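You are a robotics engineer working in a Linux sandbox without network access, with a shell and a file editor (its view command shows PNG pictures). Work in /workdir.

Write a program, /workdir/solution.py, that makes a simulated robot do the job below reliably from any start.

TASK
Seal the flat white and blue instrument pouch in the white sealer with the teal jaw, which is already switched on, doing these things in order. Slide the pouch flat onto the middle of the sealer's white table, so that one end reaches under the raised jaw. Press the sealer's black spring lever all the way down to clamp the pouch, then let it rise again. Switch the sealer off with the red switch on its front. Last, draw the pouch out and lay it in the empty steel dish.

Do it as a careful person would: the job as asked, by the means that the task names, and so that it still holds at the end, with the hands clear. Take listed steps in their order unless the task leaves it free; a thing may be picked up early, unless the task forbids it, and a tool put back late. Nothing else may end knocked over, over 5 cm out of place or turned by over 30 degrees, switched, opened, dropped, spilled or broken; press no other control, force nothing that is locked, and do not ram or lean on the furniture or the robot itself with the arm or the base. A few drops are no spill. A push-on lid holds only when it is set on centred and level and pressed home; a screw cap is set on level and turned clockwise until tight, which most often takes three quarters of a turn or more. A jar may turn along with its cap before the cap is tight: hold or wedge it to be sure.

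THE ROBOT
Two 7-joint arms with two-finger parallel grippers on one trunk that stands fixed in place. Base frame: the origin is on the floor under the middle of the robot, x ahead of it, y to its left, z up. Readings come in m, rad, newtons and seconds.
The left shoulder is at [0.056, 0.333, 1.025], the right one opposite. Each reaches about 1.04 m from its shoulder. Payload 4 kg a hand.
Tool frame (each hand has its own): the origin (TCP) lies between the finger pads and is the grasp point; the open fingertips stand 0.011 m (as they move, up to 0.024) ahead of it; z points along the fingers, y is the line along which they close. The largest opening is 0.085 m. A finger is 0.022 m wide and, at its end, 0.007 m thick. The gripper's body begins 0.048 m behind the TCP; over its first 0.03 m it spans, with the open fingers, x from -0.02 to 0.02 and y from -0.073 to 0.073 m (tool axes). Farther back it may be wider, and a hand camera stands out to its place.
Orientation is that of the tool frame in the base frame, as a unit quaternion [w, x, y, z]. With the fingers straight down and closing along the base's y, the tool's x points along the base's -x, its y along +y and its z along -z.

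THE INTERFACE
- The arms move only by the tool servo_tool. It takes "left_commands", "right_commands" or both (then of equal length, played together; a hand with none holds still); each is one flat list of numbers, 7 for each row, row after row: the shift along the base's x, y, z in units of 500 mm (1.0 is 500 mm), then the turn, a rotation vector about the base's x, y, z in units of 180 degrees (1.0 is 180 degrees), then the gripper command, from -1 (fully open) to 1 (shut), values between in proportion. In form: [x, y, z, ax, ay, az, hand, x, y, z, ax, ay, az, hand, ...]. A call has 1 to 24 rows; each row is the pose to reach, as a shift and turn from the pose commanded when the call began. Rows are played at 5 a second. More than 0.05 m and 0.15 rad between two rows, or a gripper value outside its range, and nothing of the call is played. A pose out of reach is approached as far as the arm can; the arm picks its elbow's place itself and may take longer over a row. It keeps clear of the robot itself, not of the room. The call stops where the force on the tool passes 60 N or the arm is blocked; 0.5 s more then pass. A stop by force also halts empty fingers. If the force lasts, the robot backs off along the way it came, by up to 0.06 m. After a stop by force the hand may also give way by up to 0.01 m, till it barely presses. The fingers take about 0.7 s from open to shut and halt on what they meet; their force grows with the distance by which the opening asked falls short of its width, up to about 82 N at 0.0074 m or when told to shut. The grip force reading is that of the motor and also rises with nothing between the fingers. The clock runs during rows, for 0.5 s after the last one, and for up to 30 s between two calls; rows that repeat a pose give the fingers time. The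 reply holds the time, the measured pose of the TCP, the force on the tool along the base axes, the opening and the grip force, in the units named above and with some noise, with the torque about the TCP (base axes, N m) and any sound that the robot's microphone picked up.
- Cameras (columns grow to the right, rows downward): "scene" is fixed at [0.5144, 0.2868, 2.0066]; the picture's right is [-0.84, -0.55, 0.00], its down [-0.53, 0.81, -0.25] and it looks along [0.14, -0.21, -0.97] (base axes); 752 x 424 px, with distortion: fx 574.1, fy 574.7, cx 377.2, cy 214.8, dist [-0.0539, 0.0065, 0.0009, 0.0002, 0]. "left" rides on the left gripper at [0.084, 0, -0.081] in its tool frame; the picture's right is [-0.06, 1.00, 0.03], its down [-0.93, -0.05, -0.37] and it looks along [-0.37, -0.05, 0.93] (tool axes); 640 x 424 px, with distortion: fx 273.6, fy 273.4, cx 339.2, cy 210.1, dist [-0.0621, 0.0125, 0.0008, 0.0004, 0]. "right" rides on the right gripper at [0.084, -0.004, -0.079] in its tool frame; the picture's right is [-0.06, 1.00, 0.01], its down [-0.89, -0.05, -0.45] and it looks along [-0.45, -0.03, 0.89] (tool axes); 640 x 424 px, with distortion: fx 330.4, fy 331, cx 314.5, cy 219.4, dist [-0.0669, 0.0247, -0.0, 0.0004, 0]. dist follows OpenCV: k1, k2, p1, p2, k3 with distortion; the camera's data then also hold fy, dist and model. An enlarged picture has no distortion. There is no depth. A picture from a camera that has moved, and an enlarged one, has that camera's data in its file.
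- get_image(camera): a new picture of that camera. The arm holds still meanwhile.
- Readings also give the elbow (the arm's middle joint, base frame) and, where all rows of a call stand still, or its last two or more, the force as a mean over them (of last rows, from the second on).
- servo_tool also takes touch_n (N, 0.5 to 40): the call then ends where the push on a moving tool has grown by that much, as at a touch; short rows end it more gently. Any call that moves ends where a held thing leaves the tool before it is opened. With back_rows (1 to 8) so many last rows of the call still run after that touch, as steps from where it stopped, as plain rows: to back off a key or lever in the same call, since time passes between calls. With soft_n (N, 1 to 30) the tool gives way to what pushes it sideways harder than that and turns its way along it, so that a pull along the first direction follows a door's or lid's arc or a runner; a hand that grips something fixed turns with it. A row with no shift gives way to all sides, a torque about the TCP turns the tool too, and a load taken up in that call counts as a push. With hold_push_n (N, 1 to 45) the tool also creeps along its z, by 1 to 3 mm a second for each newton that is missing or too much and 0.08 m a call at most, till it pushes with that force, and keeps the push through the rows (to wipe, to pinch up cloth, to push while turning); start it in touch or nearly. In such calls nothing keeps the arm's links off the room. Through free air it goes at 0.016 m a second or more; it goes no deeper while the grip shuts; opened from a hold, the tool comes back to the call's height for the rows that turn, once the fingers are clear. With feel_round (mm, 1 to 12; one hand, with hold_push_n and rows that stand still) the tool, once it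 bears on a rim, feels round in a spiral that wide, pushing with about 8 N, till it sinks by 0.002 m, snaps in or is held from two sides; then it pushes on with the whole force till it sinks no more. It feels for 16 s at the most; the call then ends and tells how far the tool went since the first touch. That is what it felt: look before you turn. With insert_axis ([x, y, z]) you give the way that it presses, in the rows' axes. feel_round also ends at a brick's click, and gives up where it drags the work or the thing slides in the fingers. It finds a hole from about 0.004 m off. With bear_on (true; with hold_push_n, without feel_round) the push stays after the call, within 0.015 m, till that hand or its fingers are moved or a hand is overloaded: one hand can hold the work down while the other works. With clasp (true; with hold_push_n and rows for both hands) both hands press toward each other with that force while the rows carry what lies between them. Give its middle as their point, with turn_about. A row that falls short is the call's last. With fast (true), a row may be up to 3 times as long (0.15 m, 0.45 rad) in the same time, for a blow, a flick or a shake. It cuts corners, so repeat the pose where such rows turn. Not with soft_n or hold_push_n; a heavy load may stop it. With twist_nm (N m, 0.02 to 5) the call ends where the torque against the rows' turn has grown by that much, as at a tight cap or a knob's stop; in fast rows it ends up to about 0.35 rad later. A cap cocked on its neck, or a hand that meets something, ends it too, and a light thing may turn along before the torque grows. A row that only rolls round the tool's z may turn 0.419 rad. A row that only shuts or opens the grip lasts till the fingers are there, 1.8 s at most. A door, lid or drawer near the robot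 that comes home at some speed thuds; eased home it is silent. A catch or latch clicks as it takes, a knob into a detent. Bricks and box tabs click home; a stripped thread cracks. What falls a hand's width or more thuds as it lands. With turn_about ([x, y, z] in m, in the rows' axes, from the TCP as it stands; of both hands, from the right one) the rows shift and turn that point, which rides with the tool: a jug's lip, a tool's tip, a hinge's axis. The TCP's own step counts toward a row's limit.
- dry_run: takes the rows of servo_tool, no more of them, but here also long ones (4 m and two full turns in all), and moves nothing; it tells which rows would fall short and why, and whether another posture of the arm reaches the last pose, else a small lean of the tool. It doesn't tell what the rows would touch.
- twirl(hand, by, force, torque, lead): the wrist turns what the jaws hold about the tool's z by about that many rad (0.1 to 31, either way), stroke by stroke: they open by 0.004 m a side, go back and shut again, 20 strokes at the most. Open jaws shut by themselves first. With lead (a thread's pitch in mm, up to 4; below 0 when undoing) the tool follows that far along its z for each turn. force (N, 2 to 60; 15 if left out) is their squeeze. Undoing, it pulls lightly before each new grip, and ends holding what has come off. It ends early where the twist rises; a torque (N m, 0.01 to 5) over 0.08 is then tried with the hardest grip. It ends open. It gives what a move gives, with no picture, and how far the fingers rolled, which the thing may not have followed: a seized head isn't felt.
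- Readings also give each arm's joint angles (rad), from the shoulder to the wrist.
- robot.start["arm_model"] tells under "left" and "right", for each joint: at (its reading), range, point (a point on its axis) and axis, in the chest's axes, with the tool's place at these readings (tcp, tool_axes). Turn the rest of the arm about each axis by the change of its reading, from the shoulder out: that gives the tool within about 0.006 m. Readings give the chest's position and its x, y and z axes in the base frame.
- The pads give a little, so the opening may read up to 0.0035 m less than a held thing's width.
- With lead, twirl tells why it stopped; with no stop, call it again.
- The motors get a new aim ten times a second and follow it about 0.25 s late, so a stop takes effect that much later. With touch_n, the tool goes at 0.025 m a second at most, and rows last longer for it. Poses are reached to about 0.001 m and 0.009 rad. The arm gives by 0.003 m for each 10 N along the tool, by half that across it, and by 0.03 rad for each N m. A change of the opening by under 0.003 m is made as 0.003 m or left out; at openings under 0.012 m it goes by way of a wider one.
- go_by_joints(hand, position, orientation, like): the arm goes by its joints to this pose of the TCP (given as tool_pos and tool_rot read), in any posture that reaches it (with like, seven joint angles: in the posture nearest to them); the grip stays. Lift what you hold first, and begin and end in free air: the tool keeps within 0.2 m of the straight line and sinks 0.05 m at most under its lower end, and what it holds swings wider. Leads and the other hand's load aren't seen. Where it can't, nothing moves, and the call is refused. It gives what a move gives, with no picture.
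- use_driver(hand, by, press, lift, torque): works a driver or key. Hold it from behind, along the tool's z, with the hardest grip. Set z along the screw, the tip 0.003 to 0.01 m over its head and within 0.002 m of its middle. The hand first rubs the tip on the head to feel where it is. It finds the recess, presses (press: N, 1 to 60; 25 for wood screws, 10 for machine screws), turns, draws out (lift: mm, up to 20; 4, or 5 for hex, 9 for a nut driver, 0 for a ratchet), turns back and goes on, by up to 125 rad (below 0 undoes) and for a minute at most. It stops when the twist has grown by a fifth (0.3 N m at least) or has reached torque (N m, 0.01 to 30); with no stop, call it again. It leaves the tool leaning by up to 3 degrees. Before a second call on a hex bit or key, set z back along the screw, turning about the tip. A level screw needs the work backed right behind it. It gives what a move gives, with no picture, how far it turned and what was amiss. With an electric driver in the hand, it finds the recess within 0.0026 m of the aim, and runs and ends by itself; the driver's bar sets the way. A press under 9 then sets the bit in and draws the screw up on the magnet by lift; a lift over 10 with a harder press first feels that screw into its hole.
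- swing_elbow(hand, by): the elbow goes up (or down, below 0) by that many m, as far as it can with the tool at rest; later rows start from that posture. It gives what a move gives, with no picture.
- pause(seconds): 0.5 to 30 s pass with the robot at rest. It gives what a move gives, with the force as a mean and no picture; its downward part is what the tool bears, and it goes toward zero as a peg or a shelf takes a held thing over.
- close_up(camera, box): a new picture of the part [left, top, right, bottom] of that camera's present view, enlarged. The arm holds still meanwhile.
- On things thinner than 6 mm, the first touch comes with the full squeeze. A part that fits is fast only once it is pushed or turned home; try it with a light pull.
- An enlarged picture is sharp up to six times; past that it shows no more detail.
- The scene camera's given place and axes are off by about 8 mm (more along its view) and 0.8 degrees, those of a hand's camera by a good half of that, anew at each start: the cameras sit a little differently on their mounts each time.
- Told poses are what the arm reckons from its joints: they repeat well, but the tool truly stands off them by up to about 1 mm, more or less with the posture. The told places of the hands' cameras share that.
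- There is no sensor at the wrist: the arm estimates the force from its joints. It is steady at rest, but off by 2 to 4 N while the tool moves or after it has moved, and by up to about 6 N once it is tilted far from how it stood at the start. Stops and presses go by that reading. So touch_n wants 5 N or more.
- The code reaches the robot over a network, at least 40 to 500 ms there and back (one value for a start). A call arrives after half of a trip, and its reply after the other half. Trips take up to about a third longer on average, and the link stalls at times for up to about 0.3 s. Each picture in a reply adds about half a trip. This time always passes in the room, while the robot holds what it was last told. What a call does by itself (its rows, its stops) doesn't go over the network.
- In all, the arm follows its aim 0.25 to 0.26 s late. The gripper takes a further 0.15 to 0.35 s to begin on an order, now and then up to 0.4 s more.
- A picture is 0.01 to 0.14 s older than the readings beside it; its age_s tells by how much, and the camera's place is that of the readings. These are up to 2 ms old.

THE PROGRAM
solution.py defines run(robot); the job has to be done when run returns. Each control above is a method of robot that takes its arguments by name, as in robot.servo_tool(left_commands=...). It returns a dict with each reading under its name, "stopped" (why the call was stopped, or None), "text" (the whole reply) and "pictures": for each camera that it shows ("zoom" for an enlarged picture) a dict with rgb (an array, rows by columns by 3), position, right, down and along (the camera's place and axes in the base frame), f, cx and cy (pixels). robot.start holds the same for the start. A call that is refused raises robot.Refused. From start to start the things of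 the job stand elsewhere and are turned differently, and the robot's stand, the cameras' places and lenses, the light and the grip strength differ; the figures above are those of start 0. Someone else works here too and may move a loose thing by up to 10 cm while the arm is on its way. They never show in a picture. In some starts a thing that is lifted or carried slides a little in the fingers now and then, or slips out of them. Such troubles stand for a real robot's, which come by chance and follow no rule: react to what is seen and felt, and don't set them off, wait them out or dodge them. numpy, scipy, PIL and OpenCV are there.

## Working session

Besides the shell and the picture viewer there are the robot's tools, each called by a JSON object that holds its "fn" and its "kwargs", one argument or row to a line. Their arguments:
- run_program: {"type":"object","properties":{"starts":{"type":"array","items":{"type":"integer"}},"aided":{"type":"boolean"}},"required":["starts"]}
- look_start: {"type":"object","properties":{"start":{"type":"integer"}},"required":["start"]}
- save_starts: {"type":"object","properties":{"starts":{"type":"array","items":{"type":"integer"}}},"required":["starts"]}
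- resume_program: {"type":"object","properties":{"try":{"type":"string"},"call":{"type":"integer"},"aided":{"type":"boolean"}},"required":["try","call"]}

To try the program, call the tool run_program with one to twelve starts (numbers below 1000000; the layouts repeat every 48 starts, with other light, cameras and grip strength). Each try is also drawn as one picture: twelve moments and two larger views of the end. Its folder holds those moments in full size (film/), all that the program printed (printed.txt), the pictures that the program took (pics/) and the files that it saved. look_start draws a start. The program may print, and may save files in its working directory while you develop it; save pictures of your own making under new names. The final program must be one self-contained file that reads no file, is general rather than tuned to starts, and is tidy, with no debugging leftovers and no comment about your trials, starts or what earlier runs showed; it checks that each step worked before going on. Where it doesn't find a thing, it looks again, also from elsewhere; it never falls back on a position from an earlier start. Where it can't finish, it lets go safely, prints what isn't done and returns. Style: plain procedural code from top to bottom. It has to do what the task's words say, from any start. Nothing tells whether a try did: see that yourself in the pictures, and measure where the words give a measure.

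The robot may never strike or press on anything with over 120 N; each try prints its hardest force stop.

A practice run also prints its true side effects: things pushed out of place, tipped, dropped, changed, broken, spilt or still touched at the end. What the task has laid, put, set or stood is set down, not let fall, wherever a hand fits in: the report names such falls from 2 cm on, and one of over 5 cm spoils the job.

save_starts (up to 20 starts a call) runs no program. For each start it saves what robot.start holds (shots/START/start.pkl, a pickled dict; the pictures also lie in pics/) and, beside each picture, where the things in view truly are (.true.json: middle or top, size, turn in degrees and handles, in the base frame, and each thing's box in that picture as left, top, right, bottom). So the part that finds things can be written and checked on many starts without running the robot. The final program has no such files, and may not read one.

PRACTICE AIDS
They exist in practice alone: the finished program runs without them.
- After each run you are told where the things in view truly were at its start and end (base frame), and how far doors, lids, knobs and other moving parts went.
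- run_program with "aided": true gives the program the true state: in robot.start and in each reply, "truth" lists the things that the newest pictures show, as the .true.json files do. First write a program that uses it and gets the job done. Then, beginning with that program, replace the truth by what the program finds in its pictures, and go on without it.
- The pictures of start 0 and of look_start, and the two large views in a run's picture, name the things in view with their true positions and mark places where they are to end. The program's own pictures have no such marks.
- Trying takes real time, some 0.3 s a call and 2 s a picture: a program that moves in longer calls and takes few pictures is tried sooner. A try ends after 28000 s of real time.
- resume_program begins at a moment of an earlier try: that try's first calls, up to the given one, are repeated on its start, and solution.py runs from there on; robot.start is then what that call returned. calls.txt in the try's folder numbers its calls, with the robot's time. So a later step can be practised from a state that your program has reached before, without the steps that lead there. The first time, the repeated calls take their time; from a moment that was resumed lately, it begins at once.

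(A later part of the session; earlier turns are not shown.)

```bash
cd /workdir && wc -l src/*.py && cat src/build.sh && cat src/p1.py
```

```text
   31 src/collect.py
   61 src/harness.py
  289 src/p1.py
  151 src/p2.py
  525 src/p3.py
  389 src/p3_old.py
   41 src/x1.py
   48 src/x2.py
   20 src/xb.py
 1555 total
cd /workdir/src; if [ "$1" = final ]; then cat p1.py p2.py p3.py > ../solution.py; else cat p1.py p2.py p3.py harness.py $2 > ../solution.py; fi; python3 -m py_compile ../solution.py && wc -l ../solution.py; rm -rf ../__pycache__
"""Seals the instrument pouch, switches the sealer off and lays the pouch in the steel dish.

The pouch is too thin to pinch off a top. So fingertips slide it until one end overhangs, and a hand takes
that end by its faces. A place is (x, y, z, heading, scale); a pose is (position, rotation) of a TCP.
"""
from contextlib import suppress
from types import SimpleNamespace

import cv2
import numpy as np
from scipy.optimize import least_squares
from scipy.spatial.transform import Rotation as Rot

UP = np.array([0.0, 0.0, 1.0])
DEG = np.pi / 180
CELL = 0.0025  # side of a cell in plan views
WIDE, LOOSE, ASTRIDE, AJAR = 0.085, 0.046, 0.033, 0.03  # openings: to look, to let down, to slide, to take
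SHALLOW, STEEP = 20 * DEG, 52 * DEG  # slopes of the held pouch: over an edge, over the dish
PARKED = {'left': np.array([0.36, 0.36, 1.13]), 'right': np.array([0.38, -0.33, 1.13])}

# Shapes, in each thing's own axes (ahead, left, up) and before its measured scale.
POUCH_HALF = np.array([0.085, 0.0375])
BLISTER = [(0.0653, 0.0), (0.0618, 0.011), (0.036, 0.0185), (0.0, 0.0197), (-0.036, 0.0185), (-0.0618, 0.011)]
DISH_HALF, DISH_FLOOR, DISH_RIM = np.array([0.09, 0.05]), 0.004, 0.016
TABLE_HALF, TABLE_HEIGHT = np.array([0.105, 0.109]), 0.05
LEVER_PIVOT, LEVER_ARM, LEVER_TRAVEL = np.array([0.14, 0, 0.03]), np.array([-0.105, 0, 0.09]), 28 * DEG
ROCKER = np.array([-0.1126, -0.075, -0.022])


# ---------------------------------------------------------------- geometry

def wrap(angle, period=2 * np.pi):
    return (angle + period / 2) % period - period / 2


def at(place, points):
    """Base-frame position of points given in a place's axes."""
    return place[:3] + place[4] * np.asarray(points, float) @ Rot.from_euler('z', place[3]).as_matrix().T


def within(place, points):
    """Inverse of at()."""
    return (points - place[:3]) @ Rot.from_euler('z', place[3]).as_matrix() / place[4]


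def shifted(place, ahead=0.0, left=0.0, up=0.0, turn=0.0):
    return np.r_[at(place, [ahead, left, up]), place[3] + turn, place[4]]


def facing(place, heading):
    """The same place of a two-ended thing, named by the end that points nearer to the heading."""
    return np.r_[place[:3], heading + wrap(place[3] - heading, np.pi), place[4]]


def apart(a, b):
    """How far the pouch's ends travel at most between two places."""
    return np.linalg.norm((a - b)[..., :2], axis=-1) + POUCH_HALF[0] * abs(wrap((a - b)[..., 3], np.pi))


def close(a, b, distance, angle):
    return np.linalg.norm((a - b)[:2]) < distance and abs(wrap(a[3] - b[3], np.pi)) < angle


def frame(heading, dip, roll=0.0):
    """Tool rotation with the fingers along a heading and dipped below level; roll 0 has the camera on top."""
    return Rot.from_euler('ZYZ', [heading, np.pi / 2 + dip, np.pi + roll])


def tip_lead(opening):
    """How far the fingertips stand ahead of the TCP."""
    return np.sqrt(0.0575 ** 2 - (opening / 2 - 0.0056) ** 2) - 0.033


def tips_on(point, heading, dip, opening):
    """Pose in which the lowest edge of the fingertips rests on a point."""
    rotation = frame(heading, dip)
    return point - rotation.apply([-0.011 if dip < 85 * DEG else 0, 0, tip_lead(opening)]), rotation


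def drawn_back(pose, back, up=0.0):
    return pose[0] - pose[1].apply([0, 0, back]) + up * UP, pose[1]


def dense(path, step=0.04):
    """The poses after a path's first, with more between them so that they lie a step apart at most."""
    poses = []
    for (a, a_turn), (b, b_turn) in zip(path, path[1:]):
        turn = (b_turn * a_turn.inv()).as_rotvec()
        n = 1 + int(max(np.linalg.norm(b - a) / step, np.linalg.norm(turn) / min(0.13, 7 * step)))
        poses += [(a + (b - a) * i / n, Rot.from_rotvec(turn * i / n) * a_turn) for i in range(1, n + 1)]
    return poses


# ---------------------------------------------------------------- pictures

def project(pic, points):
    d = points - pic['position']
    z = np.maximum(d @ pic['along'], 1e-3)
    x, y = np.clip(d @ pic['right'] / z, -3, 3), np.clip(d @ pic['down'] / z, -3, 3)
    k1, k2, p1, p2, k3 = pic.get('dist', np.zeros(5))
    r = np.minimum(x * x + y * y, 3.0)
    s = 1 + r * (k1 + r * (k2 + r * k3))
    return np.stack([pic['cx'] + pic['f'] * (x * s + 2 * p1 * x * y + p2 * (r + 2 * x * x)),
                     pic['cy'] + pic.get('fy', pic['f']) * (y * s + p1 * (r + 2 * y * y) + 2 * p2 * x * y)], -1)


def shade(pic, kind):
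    """One number a pixel: its brightness, the log of that, or how blue, teal or red it is."""
    r, g, b = cv2.split(cv2.GaussianBlur(np.asarray(pic['rgb'], np.float32), (0, 0), 0.7))
    grey = (r + g + b) / 3 + 15
    if kind == 'light':
        return grey / 128
    if kind == 'log':
        return np.log(grey)
    return {'blue': b - r, 'teal': np.minimum(g, b) - r, 'red': r - np.maximum(g, b)}[kind] / grey


def sample(image, pixels):
    pixels = pixels.astype(np.float32)
    return cv2.remap(image, pixels[..., 0], pixels[..., 1], cv2.INTER_LINEAR, borderMode=cv2.BORDER_REPLICATE)


def in_view(pic, pixels, margin=1):
    rows, columns = pic['rgb'].shape[:2]
    return ((pixels >= margin) & (pixels <= [columns - 1 - margin, rows - 1 - margin])).all(-1)


def patch(plan, x0, x1, y0, y1):
    """For each cell of a plan view, the mean over a rectangle that lies so far from it."""
    size = [2 * int(abs(d) / CELL / 2) + 1 for d in (x1 - x0, y1 - y0)]
    shift = [-round(c / 2 / CELL) for c in (y0 + y1, x0 + x1)]
    return np.roll(cv2.blur(plan, size), shift, (0, 1))


def rate_pouch(blue, log):
    """A long pale blue blister between white margins, and a deep blue stripe ahead of it."""
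    margins = [(x, x + 0.04, s * 0.025, s * 0.035) for x in (-0.055, -0.02, 0.02) for s in (-1, 1)]
    white = np.max([patch(blue, *m) for m in margins + [(-0.082, -0.072, -0.03, 0.03)]], 0)
    blister = np.min([patch(blue, x, x + 0.036, -0.015, 0.015) for x in (-0.054, -0.018, 0.018)], 0)
    stripe = np.min([patch(blue, 0.068, 0.075, s * 0.01, s * 0.034) for s in (-1, 1)], 0)
    even = np.exp(-np.ptp([patch(log, *m) for m in margins], axis=0))
    return even * np.sqrt(np.maximum(blister - white, 0) * np.maximum(stripe - white, 0))


def rate_dish(log):
    """Four sharp rim lines round a smooth floor."""
    gx, gy = [cv2.Sobel(log, -1, i, 1 - i, scale=0.125) for i in (1, 0)]
    ends, sides = np.abs(gx) - np.abs(gy), np.abs(gy) - np.abs(gx)
    rims = [patch(ends, s * 0.083, s * 0.092, -0.035, 0.035) for s in (-1, 1)]
    rims += [patch(sides, 0, e * 0.075, s * 0.043, s * 0.052) for s in (-1, 1) for e in (-1, 1)]
    floor = patch(np.hypot(gx, gy), -0.06, 0.06, -0.024, 0.024)
    return np.exp(np.mean(np.log(np.maximum(rims, 1e-4)), 0)) - floor


def rate_sealer(table, teal, bar):
    """Two teal cheeks, a teal jaw between them and a black bar above, behind a white table."""
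    plain = patch(teal, -0.07, -0.03, -0.08, 0.08)
    cheeks = [patch(teal, 0.095, 0.15, s * 0.145, s * 0.165) for s in (-1, 1)]
    colour = (cheeks[0] + cheeks[1] + patch(teal, 0.06, 0.09, -0.12, 0.12)) / 3 - plain
    black = np.max([patch(bar, 0.027, 0.043, y - 0.03, y + 0.03) for y in (-0.1, 0, 0.1)], 0)
    return np.sqrt(np.maximum(colour, 0) * np.maximum(patch(table, -0.09, -0.01, -0.1, 0.1) - black, 0))


def edge(kind, a, b, n):
    """n points from a to b. Seen from the camera, the shade is higher on the left of that way."""
    a, b = np.array(a, float), np.array(b, float)
    return [(kind, p, p + 0.001 * (b - a) / np.linalg.norm(b - a)) for p in np.linspace(a, b, n)]


def outline(kind, corners, z):
    """Edges of a level polygon: anticlockwise where the shade is higher inside it, else clockwise."""
    corners = [np.array([x, y, z]) for x, y in corners]
    return [point for a, b in zip(corners, corners[1:] + corners[:1])
            for point in edge(kind, a + 0.15 * (b - a), b - 0.15 * (b - a), 2 + int(np.linalg.norm(b - a) / 0.006))]


def oblong(near, far, half_width):
    return [(near, -half_width), (far, -half_width), (far, half_width), (near, half_width)]


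POUCH = dict(name='pouch', layers=[('blue', 0), ('log', 0)], rate=rate_pouch, headings=range(0, 360, 6),
             edges=outline('blue', BLISTER + [(-x, -y) for x, y in BLISTER], 0.001)
             + outline('blue', oblong(0.0685, 0.0755, 0.0358), 0.001))
DISH = dict(name='dish', layers=[('log', 0.014)], rate=rate_dish, headings=range(0, 180, 4),
            edges=outline('log', oblong(-0.0875, 0.0875, 0.0473)[::-1], 0.015))
SEALER = dict(name='sealer', layers=[('log', 0), ('teal', 0.04), ('log', 0.12)], rate=rate_sealer,
              headings=range(-44, 45, 2),
              edges=outline('blue', oblong(0.072, 0.085, 0.121)[::-1], 0)
              + edge('log', (-0.095, -0.109, -0.002), (0.03, -0.109, -0.002), 20)
              + edge('log', (0.03, 0.109, -0.002), (-0.095, 0.109, -0.002), 20))


def search(pic, thing, zone, extent):
    """The best-rated place for a thing in a level zone."""
    n = int((np.hypot(*extent) + 0.19) / CELL)
    x, y = np.meshgrid(*[np.arange(-n, n + 1) * CELL] * 2)
    grid = at(zone, np.stack([x, y, 0 * x], -1))
    plans = [sample(shade(pic, kind), project(pic, grid + height * UP)) for kind, height in thing['layers']]
    seen = np.float32(in_view(pic, project(pic, grid)) & (abs(x) <= extent[0]) & (abs(y) <= extent[1]))
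    best, place = -np.inf, zone
    for heading in thing['headings']:
        turn = cv2.getRotationMatrix2D((n, n), heading, 1)
        valid, *turned = [cv2.warpAffine(plan, turn, x.shape) for plan in [seen] + plans]
        rating = np.where(valid > 0.5, thing['rate'](*turned), -np.inf)
        cell = np.unravel_index(rating.argmax(), rating.shape)
        if rating[cell] > best:
            best, place = rating[cell], shifted(shifted(zone, turn=heading * DEG), x[cell], y[cell])
    return place


def fit(pic, edges, pixels_of, guess, spread, reaches):
    """Moves a model's edges onto those of the picture. Returns its numbers and the share that matches."""
    kinds, points, ahead = [np.array(column) for column in zip(*edges)]
    images = {kind: shade(pic, kind) for kind in set(kinds)}
    change = np.zeros(len(guess))
    for reach in reaches:
        pixels = pixels_of(guess + change * spread, points)
        along = pixels_of(guess + change * spread, ahead) - pixels
        normal = along[:, ::-1] * [1, -1] / (np.linalg.norm(along, axis=1, keepdims=True) + 1e-9)
        steps = np.arange(-reach - 1, reach + 1.01, 0.25)
        lines = pixels[:, None] + steps[:, None] * normal[:, None]
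        values = sum(sample(image, lines) * (kinds == kind)[:, None] for kind, image in images.items())
        rise = values[:, 8:] - values[:, :-8]
        peak = (rise * (1 - 0.3 * (steps[4:-4] / reach) ** 2)).argmax(1)
        weight = np.maximum(rise, 0) ** 2 * (np.abs(np.arange(rise.shape[1]) - peak[:, None]) <= 6) + 1e-12
        found = pixels + normal * (weight @ steps[4:-4] / weight.sum(1))[:, None]
        usable = in_view(pic, found, 3) & (rise.max(1) > 0.035)

        def misses(c):
            return ((pixels_of(guess + c * spread, points) - found) * normal).sum(1)[usable]

        change = least_squares(lambda c: np.r_[misses(c), 0.5 * c.repeat(4)], change,
                               loss='cauchy', f_scale=max(0.5, reach / 5)).x
    return guess + change * spread, np.sum(np.abs(misses(change)) < 1.5) / len(points)


def tilted(numbers, points):
    """Like at(), for a place that is followed by a pitch and a roll."""
    return at(numbers, Rot.from_euler('YX', numbers[5:]).apply(points))


def measure(pic, thing, place, height=0.0, size=0.0, tilt=0.0):
    """A thing's place, pitch and roll and the share that matches, given how unsure height, size and tilt are."""
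    return fit(pic, thing['edges'], lambda numbers, points: project(pic, tilted(numbers, points)),
               np.r_[place, 0, 0], [0.03, 0.03, height, 0.3, size, tilt, tilt], (14, 7, 4, 2))


def corrected(pic, error):
    """The picture with its camera shifted and turned by six numbers, in the camera's own axes."""
    axes = np.array([pic['right'], pic['down'], pic['along']])
    right, down, along = Rot.from_rotvec(error[3:] @ axes).apply(axes)
    return dict(pic, position=pic['position'] + error[:3] @ axes, right=right, down=down, along=along)


def mount_error(pic, pose, opening):
    """How a hand's camera truly sits, from the outline of its own finger pads, and the share that matches."""
    y, z = opening / 2, tip_lead(opening)
    edges = []
    for a, b, n in [((-0.011, y, z - 0.03), (-0.011, y, z - 0.004), 12), ((-0.008, y, z), (0.008, y, z), 10),
                    ((0.011, y + 0.0014, z - 0.003), (0.011, y + 0.0014, z - 0.025), 10)]:
        ends = pose[0] + pose[1].apply([a, b, np.multiply(b, (1, -1, 1)), np.multiply(a, (1, -1, 1))])
        edges += edge('light', *ends[:2], n) + edge('light', *ends[2:], n)
    _, points, ahead = [np.array(column) for column in zip(*edges)]
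    along = project(pic, ahead) - project(pic, points)
    normal = 3 * along[:, ::-1] * [1, -1] / np.linalg.norm(along, axis=1, keepdims=True)
    shifts = np.mgrid[-14:15, -14:15, -18:19:2].reshape(3, -1).T / 1000
    pixels = project(pic, points - (shifts @ [pic['right'], pic['down'], pic['along']])[:, None])
    log = shade(pic, 'log')
    contrast = np.minimum(sample(log, pixels + normal) - sample(log, pixels - normal), 1.2).mean(1)
    return fit(pic, edges, lambda error, p: project(corrected(pic, error), p),
               np.r_[shifts[contrast.argmax()], 0, 0, 0], [0.01] * 3 + [0.004] * 3, (5, 3, 2))


def front_edge(pic, guess, doubt, half_length, swing):
    """The clearest straight edge across a place, as a place that heads into the counter, and its contrast."""
    log = shade(pic, 'log')
    x, y = np.meshgrid(np.arange(-doubt, doubt, 0.001), np.arange(-half_length, half_length, 0.005))
    best, found = 0.0, guess
    for turn in np.arange(-swing, swing, 0.25 * DEG):
        place = shifted(guess, turn=turn)
        pixels = project(pic, at(place, np.stack([x, y, 0 * x], -1)))
        plan = cv2.blur(sample(log, pixels), (3, 3))
        steps = [np.abs(np.roll(plan, -k, 1) - np.roll(plan, k, 1)) for k in (3, 8)]
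        rating = ((np.minimum(np.minimum(*steps), 0.4) + 0.1 * steps[0]) * in_view(pic, pixels, 6)).mean(0)[8:-8]
        if rating.max() > best:
            best, found = rating.max(), shifted(place, x[0, 8 + rating.argmax()])
    return found, best
```

```bash
cd /workdir && cat src/p2.py && cat src/harness.py && cat src/xb.py
```

```text
# ---------------------------------------------------------------- arm postures

def forward(arm, joints):
    """For many postures at once: the TCP, the tool's axes, and each joint's point and axis."""
    turn, shift = np.tile(np.eye(3), (len(joints), 1, 1)), arm['chest']
    points, axes = [], []
    for j, (axis, point) in enumerate(zip(arm['axis'], arm['point'])):
        points.append(turn @ point + shift)
        axes.append(turn @ axis)
        turn = turn @ Rot.from_rotvec(np.outer(joints[:, j] - arm['at'][j], axis)).as_matrix()
        shift = points[-1] - turn @ point
    return turn @ arm['tcp'] + shift, turn @ arm['tool_axes'].T, np.stack(points, 1), np.stack(axes, 1)


def solve(arm, joints, pose, steps):
    """Steps postures toward a pose. Returns them, how far each misses, and their elbows' rise over the shoulder."""
    for _ in range(steps):
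        tcp, tool, points, axes = forward(arm, joints)
        miss = np.hstack([pose[0] - tcp, 0.3 * (pose[1] * Rot.from_matrix(tool).inv()).as_rotvec()])
        slopes = np.concatenate([np.cross(axes, tcp[:, None] - points), 0.3 * axes], 2)
        change = (slopes @ np.linalg.solve(slopes.swapaxes(1, 2) @ slopes + 1e-4 * np.eye(6), miss[..., None]))[..., 0]
        joints = joints + change / np.maximum(1, np.abs(change).max(1, keepdims=True) / 0.5)
    return joints, np.linalg.norm(miss, axis=1), points[:, 3, 2] - points[:, 1, 2]


def ease(arm, joints, path):
    """How easily each posture runs a path (below 0: not at all): joints off their ends, smooth, elbow high."""
    room, lowest = np.full(len(joints), 0.6), np.inf
    for pose in path[:1] + dense(path):
        after, miss, rise = solve(arm, joints, pose, 4)
        room = np.min([room, (after - arm['range'][:, 0]).min(1), (arm['range'][:, 1] - after).min(1),
                       4 * (rise - 0.05), 0.9 - 1.5 * np.abs(after - joints).max(1), 1 - miss / 0.002], 0)
        joints, lowest = after, np.minimum(lowest, rise)
    return room * (0.4 + 2 * np.maximum(lowest, 0))


def postures(arm, path, least):
    """Up to three unlike postures at a path's first pose that run it with at least that ease, best first."""
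    seeds = np.random.default_rng(0).uniform(*arm['range'].T, (150, 7)) * [0.5, 0.5, 0.5, 1, 1, 1, 1]
    joints = wrap(solve(arm, seeds, path[0], 30)[0])
    rating = ease(arm, joints, path)
    chosen = []
    for i in np.argsort(0.03 * np.abs(joints[:, :3]).sum(1) - rating):
        if rating[i] > least and all(np.abs(joints[i] - other).max() > 1 for other in chosen):
            chosen.append(joints[i])
    return chosen[:3]


# ---------------------------------------------------------------- motion

def pose_of(job, hand):
    return np.array(job.now[hand + '_tool_pos']), Rot.from_quat(np.roll(job.now[hand + '_tool_rot'], -1))


def rows(job, hand, poses):
    position, rotation = pose_of(job, hand)
    return {hand + '_commands': [float(number) for p, r in poses for number in (
        *(p - position) / 0.5, *(r * rotation.inv()).as_rotvec() / np.pi, 1 - 2 * job.opening[hand] / WIDE)]}


def servo(job, hand, path, opening=None, step=0.04, **options):
    """Plays a path. Returns why the robot stopped on it, or None."""
    if opening is not None:
        job.opening[hand] = opening
    poses = dense([pose_of(job, hand)] + path, step)
    for first in range(0, len(poses), 22):
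        job.now = job.robot.servo_tool(**rows(job, hand, poses[first:first + 22]), **options)
        if job.now['stopped']:
            break
    return job.now['stopped']


def move(job, hand, path, **options):
    """Plays a path whose end has to be reached. An arm that sets out under load needs a second go at that."""
    for part in (path, path[-1:], path[-1:]):
        stopped = servo(job, hand, part, **options)
        if stopped:
            raise RuntimeError(f'the {hand} hand was stopped ({stopped})')
        position, rotation = pose_of(job, hand)
        if np.linalg.norm(position - path[-1][0]) < 0.003 and (rotation.inv() * path[-1][1]).magnitude() < 0.04:
            return
    raise RuntimeError(f'the {hand} hand fell short')


def grip(job, hand, opening):
    servo(job, hand, [pose_of(job, hand)] * 3, opening)


def by_joints(job, hand, pose, **posture):
    """Goes to a pose by the joints. Returns whether the robot agreed."""
    try:
        job.now = job.robot.go_by_joints(hand=hand, position=pose[0].tolist(),
                                         orientation=np.roll(pose[1].as_quat(), 1).tolist(), **posture)
    except job.robot.Refused:
        return False
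    return True


def park(job, hands=('left', 'right')):
    """Draws hands back from the work and up to their own side."""
    for hand in hands:
        position, rotation = pose_of(job, hand)
        home = PARKED[hand], upright(rotation)
        if position[2] < home[0][2] - 0.1:
            servo(job, hand, [drawn_back((position, rotation), 0.02, home[0][2] - 0.1 - position[2])])
        if np.linalg.norm(position - home[0]) > 0.02:
            servo(job, hand, [home])
        if np.linalg.norm(pose_of(job, hand)[0] - home[0]) > 0.02:
            by_joints(job, hand, home, like=job.now[hand + '_joint angles'])


def upright(rotation):
    """The nearest rotation with the fingers straight down."""
    fingers = rotation.apply(UP)
    return Rot.from_quat([*np.cross(fingers, -UP), 1 - fingers[2]]) * rotation


def in_reach(job, hand, path):
    return 'fall short' not in job.robot.dry_run(**rows(job, hand, path))['text']


def engage(job, choices):
    """Of choices (hand, path, ...), returns the first that a hand runs with ease, and readies that hand for it."""
    for least in (0.2, 0.02):
        for choice in choices:
            hand, path = choice[:2]
            arm, now = job.arms[hand], np.array([job.now[hand + '_joint angles']])
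            if ease(arm, now, [pose_of(job, hand)] + path)[0] > least:
                park(job, set(PARKED) - {hand})
                if in_reach(job, hand, path):
                    return choice
            ready = PARKED[hand], upright(path[0][1])
            for joints in postures(arm, [ready] + path, least):
                park(job)
                if by_joints(job, hand, ready, like=joints.tolist()) and in_reach(job, hand, path):
                    return choice
    raise RuntimeError('no arm reaches there')


def go(job, hand, pose, opening=WIDE):
    engage(job, [(hand, [pose])])
    move(job, hand, [pose], opening=opening)


def touch(job, hand, pose, opening, doubt):
    """Lowers the fingertips onto a surface that is expected at a pose, give or take a height."""
    if not (servo(job, hand, [drawn_back(pose, 0, doubt)], opening, step=0.01, touch_n=8)
            or servo(job, hand, [drawn_back(pose, 0, -doubt)], step=0.0025, touch_n=6)):
        raise RuntimeError('the fingers met nothing where a surface should be')




import json as _json, time as _time, sys as _sys, traceback as _tb
_LOG = open('log.txt', 'w', buffering=1)
_TR = {}
def _log(*a): print(*a, file=_LOG)
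def _where():
    f = _sys._getframe(2); n = []
    while f:
        if not f.f_code.co_name.startswith('_') and f.f_code.co_name in globals(): n.append(f.f_code.co_name)
        f = f.f_back
    return '/'.join([x for x in n[::-1] if x not in ('run', 'servo', 'move', 'attempt')])
class _Proxy:
    def __init__(s, r):
        s.r = r; s.start = r.start; s.Refused = r.Refused; s.n = 0; s._p = None; s.last = {}
        for t in r.start.get('truth') or []: _TR[t['name']] = t
    def __getattr__(s, name):
        def _call(**kw):
            s.n += 1
            try: r = getattr(s.r, name)(**kw)
            except s.Refused as e:
                s.n -= 1; _log(s.n, _where(), name, 'REFUSED', e); raise
            for t in r.get('truth') or []: _TR[t['name']] = t
            h = kw.get('hand') or ('left' if 'left_commands' in kw else 'right')
            if 'clock' in r:
                s.last = {k: v for k, v in r.items() if k not in ('pictures', 'truth', 'text')}
                _log(s.n, _where(), name[:3], h[0], r['clock'], np.round(r[h + '_tool_pos'], 4).tolist(), 'F', r[h + '_ft_force'], 'o', r[h + '_opening'], r[h + '_gripper_force'], 'q', np.round(r[h + '_joint angles'], 1).tolist(), r.get('heard') or '', (r['stopped'] or '')[:110], *[v for k, v in r.items() if 'reach' in k])
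                p = _TR.get('instrument pouch')
                if p and p != getattr(s, '_p'):
                    s._p = p; R = Rot.from_quat(np.roll(r[h + '_tool_rot'], -1))
                    _log('      TRUE', p['centre'], p['yaw'] + 90, p['tilt'], p['foot_top_z'], 'intool', (1000 * R.inv().apply(np.array(p['centre']) - r[h + '_tool_pos'])).round(0))
                if 'lever' in _where() and _TR: _log('      LEVER', _TR['sealer lever']['now'])
            elif name == 'dry_run':
                if 'short' in r['text']: _log(s.n, _where(), 'DRY', r['text'][:200])
            else:
                p = _TR.get('instrument pouch'); d = _TR.get('instrument dish')
                _log(s.n, _where(), name, kw['camera'], *(['P', p['centre'], p['yaw'] + 90, p['tilt'], p['foot_top_z'], 'D', d['centre'], d['yaw']] if p else []))
                with open('pics.jsonl', 'a') as f: print(_json.dumps(dict(n=s.n, where=_where(), cam=kw['camera'], kind=name, now=s.last, truth=_TR)), file=f)
            return r
        return _call
_measure = measure
def measure(pic, thing, place, **kw):
    v, k = _measure(pic, thing, place, **kw)
    t = _TR.get({'pouch': 'instrument pouch', 'dish': 'instrument dish', 'sealer': 'sealer table'}[thing['name']]); e = ''
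    if t:
        c = t.get('top') or t['centre'][:2] + [t['foot_top_z'][0]]
        e = 'err %s %.1f' % (((v[:3] - c) * 1000).round(1), wrap(v[3] / DEG - t['yaw'] - (0 if thing['name'] == 'dish' else 90), 180))
    _log('   MEASURE', thing['name'], v[:3].round(4), 'hd %.1f sc %.3f tilt %.1f %.1f share %.2f' % (v[3] / DEG, v[4], v[5] / DEG, v[6] / DEG, k), e)
    return v, k
_mount = mount_error
def mount_error(*a):
    e, k = _mount(*a); _log('   MOUNT', (e[:3] * 1000).round(1), (e[3:] / DEG).round(2), 'share %.2f' % k); return e, k
_fe = front_edge
def front_edge(*a):
    e, k = _fe(*a); _log('   EDGE', e.round(3), 'x@0.1 %.3f' % (e[0] - np.tan(e[3]) * (0.1 - e[1])), 'contrast %.2f' % k); return e, k
_run = run
def run(robot):
    t = _time.process_time()
    try: _run(_Proxy(robot))
    except Exception: _log(_tb.format_exc()); raise
    _log('cpu', _time.process_time() - t)

def mkjob(robot, s=0):
    import pickle
    now = robot.pause(seconds=0.5)
    st = {'arm_model': {'left': {'at': [-0.92118, 0.37856, -1.67395, 1.35769, 0.38781, 1.80589, 2.47627], 'range': [[-3.05433, 3.05433], [-2.19911, 2.19911], [-3.05433, 3.05433], [0.03491, 2.53073], [-3.05433, 3.05433], [-2.04204, 2.04204], [-3.05433, 3.05433]], 'point': [[0.06, 0.33, -0.1284], [0.0557, 0.3333, 0.0], [0.0977, 0.399, 0.1955], [0.1406, 0.4566, 0.3933], [0.2959, 0.3272, 0.4444], [0.3768, 0.2635, 0.4691], [0.3769, 0.2633, 0.3017]], 'axis': [[0.0, 0.0, -1.0], [-0.7963, 0.6049, 0.0], [0.2235, 0.2943, 0.9292], [0.6411, 0.6737, -0.3676], [0.7648, -0.6003, 0.2337], [0.6174, 0.7867, 0.0002], [0.0007, -0.0003, -1.0]], 'slides': [False, False, False, False, False, False, False], 'tcp': [0.377, 0.2632, 0.1596], 'tool_axes': [[-1.0, 0.0001, -0.0007], [0.0001, 1.0, -0.0003], [0.0007, -0.0003, -1.0]]}, 'right': {'at': [0.64071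, 0.22777, -0.07278, 1.15401, 0.01658, 1.75982, 2.43281], 'range': [[-3.05433, 3.05433], [-2.19911, 2.19911], [-3.05433, 3.05433], [0.03491, 2.53073], [-3.05433, 3.05433], [-2.04204, 2.04204], [-3.05433, 3.05433]], 'point': [[0.06, -0.33, -0.1284], [0.0632, -0.3343, 0.0], [0.1051, -0.311, 0.2049], [0.139, -0.2778, 0.41], [0.2903, -0.1398, 0.4494], [0.3692, -0.0719, 0.4693], [0.3691, -0.0717, 0.3019]], 'axis': [[0.0, 0.0, 1.0], [-0.5978, 0.8016, 0.0], [-0.181, -0.135, -0.9742], [-0.653, 0.7572, 0.0164], [-0.7457, -0.639, -0.1884], [-0.6507, 0.7593, 0.0001], [-0.0003, -0.0004, 1.0]], 'slides': [False, False, False, False, False, False, False], 'tcp': [0.3692, -0.0717, 0.1598], 'tool_axes': [[-1.0, 0.0003, -0.0003], [0.0003, 1.0, 0.0004], [0.0003, 0.0004, -1.0]]}}, 'chest position': [0.0001, 0.0001, 1.0248]}
    job = SimpleNamespace(robot=robot, now=now, opening={h: (now[h + '_opening'] if now[h + '_opening'] > .003 else 0) for h in PARKED},
                          mounts=dict.fromkeys(['left', 'right', 'scene'], np.zeros(6)), pouch=None, holder=None)
    job.opening = {h: min(v, WIDE) for h, v in job.opening.items()}
    if 'arm_model' in st:
        job.arms = {hand: {key: np.array(value, float) for key, value in dict(st['arm_model'][hand], chest=st['chest position']).items()} for hand in PARKED}
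    robot.get_image(camera='scene')
    t = _TR['sealer table']; job.sealer = np.array(t['top'] + [(t['yaw'] + 90) * DEG, 1])
    return job
def tp(z, h=0):
    t = _TR['instrument pouch']; return facing(np.array(t['centre'][:2] + [z, (t['yaw'] + 90) * DEG, 1]), h)
def td(h=0):
    t = _TR['instrument dish']; return facing(np.array(t['centre'][:2] + [t['foot_top_z'][0], t['yaw'] * DEG, 1]), h)
def state(job, h, tag, hd):
    t = _TR['instrument pouch']; D = td(hd); c = within(D, np.array(t['centre'])); p, R = pose_of(job, h)
    print(tag, 'centre', (c * 1000).round(), 'tilt', t['tilt'], 'far %.0f' % (1000 * (c[0] + .085 * np.cos(t['tilt'] * DEG) - .0045 * np.sin(t['tilt'] * DEG))), 'foot %.0f' % (1000 * (t['foot_top_z'][0] - D[2])), 'dish', D[:2], job.now[h + '_ft_force'])
```

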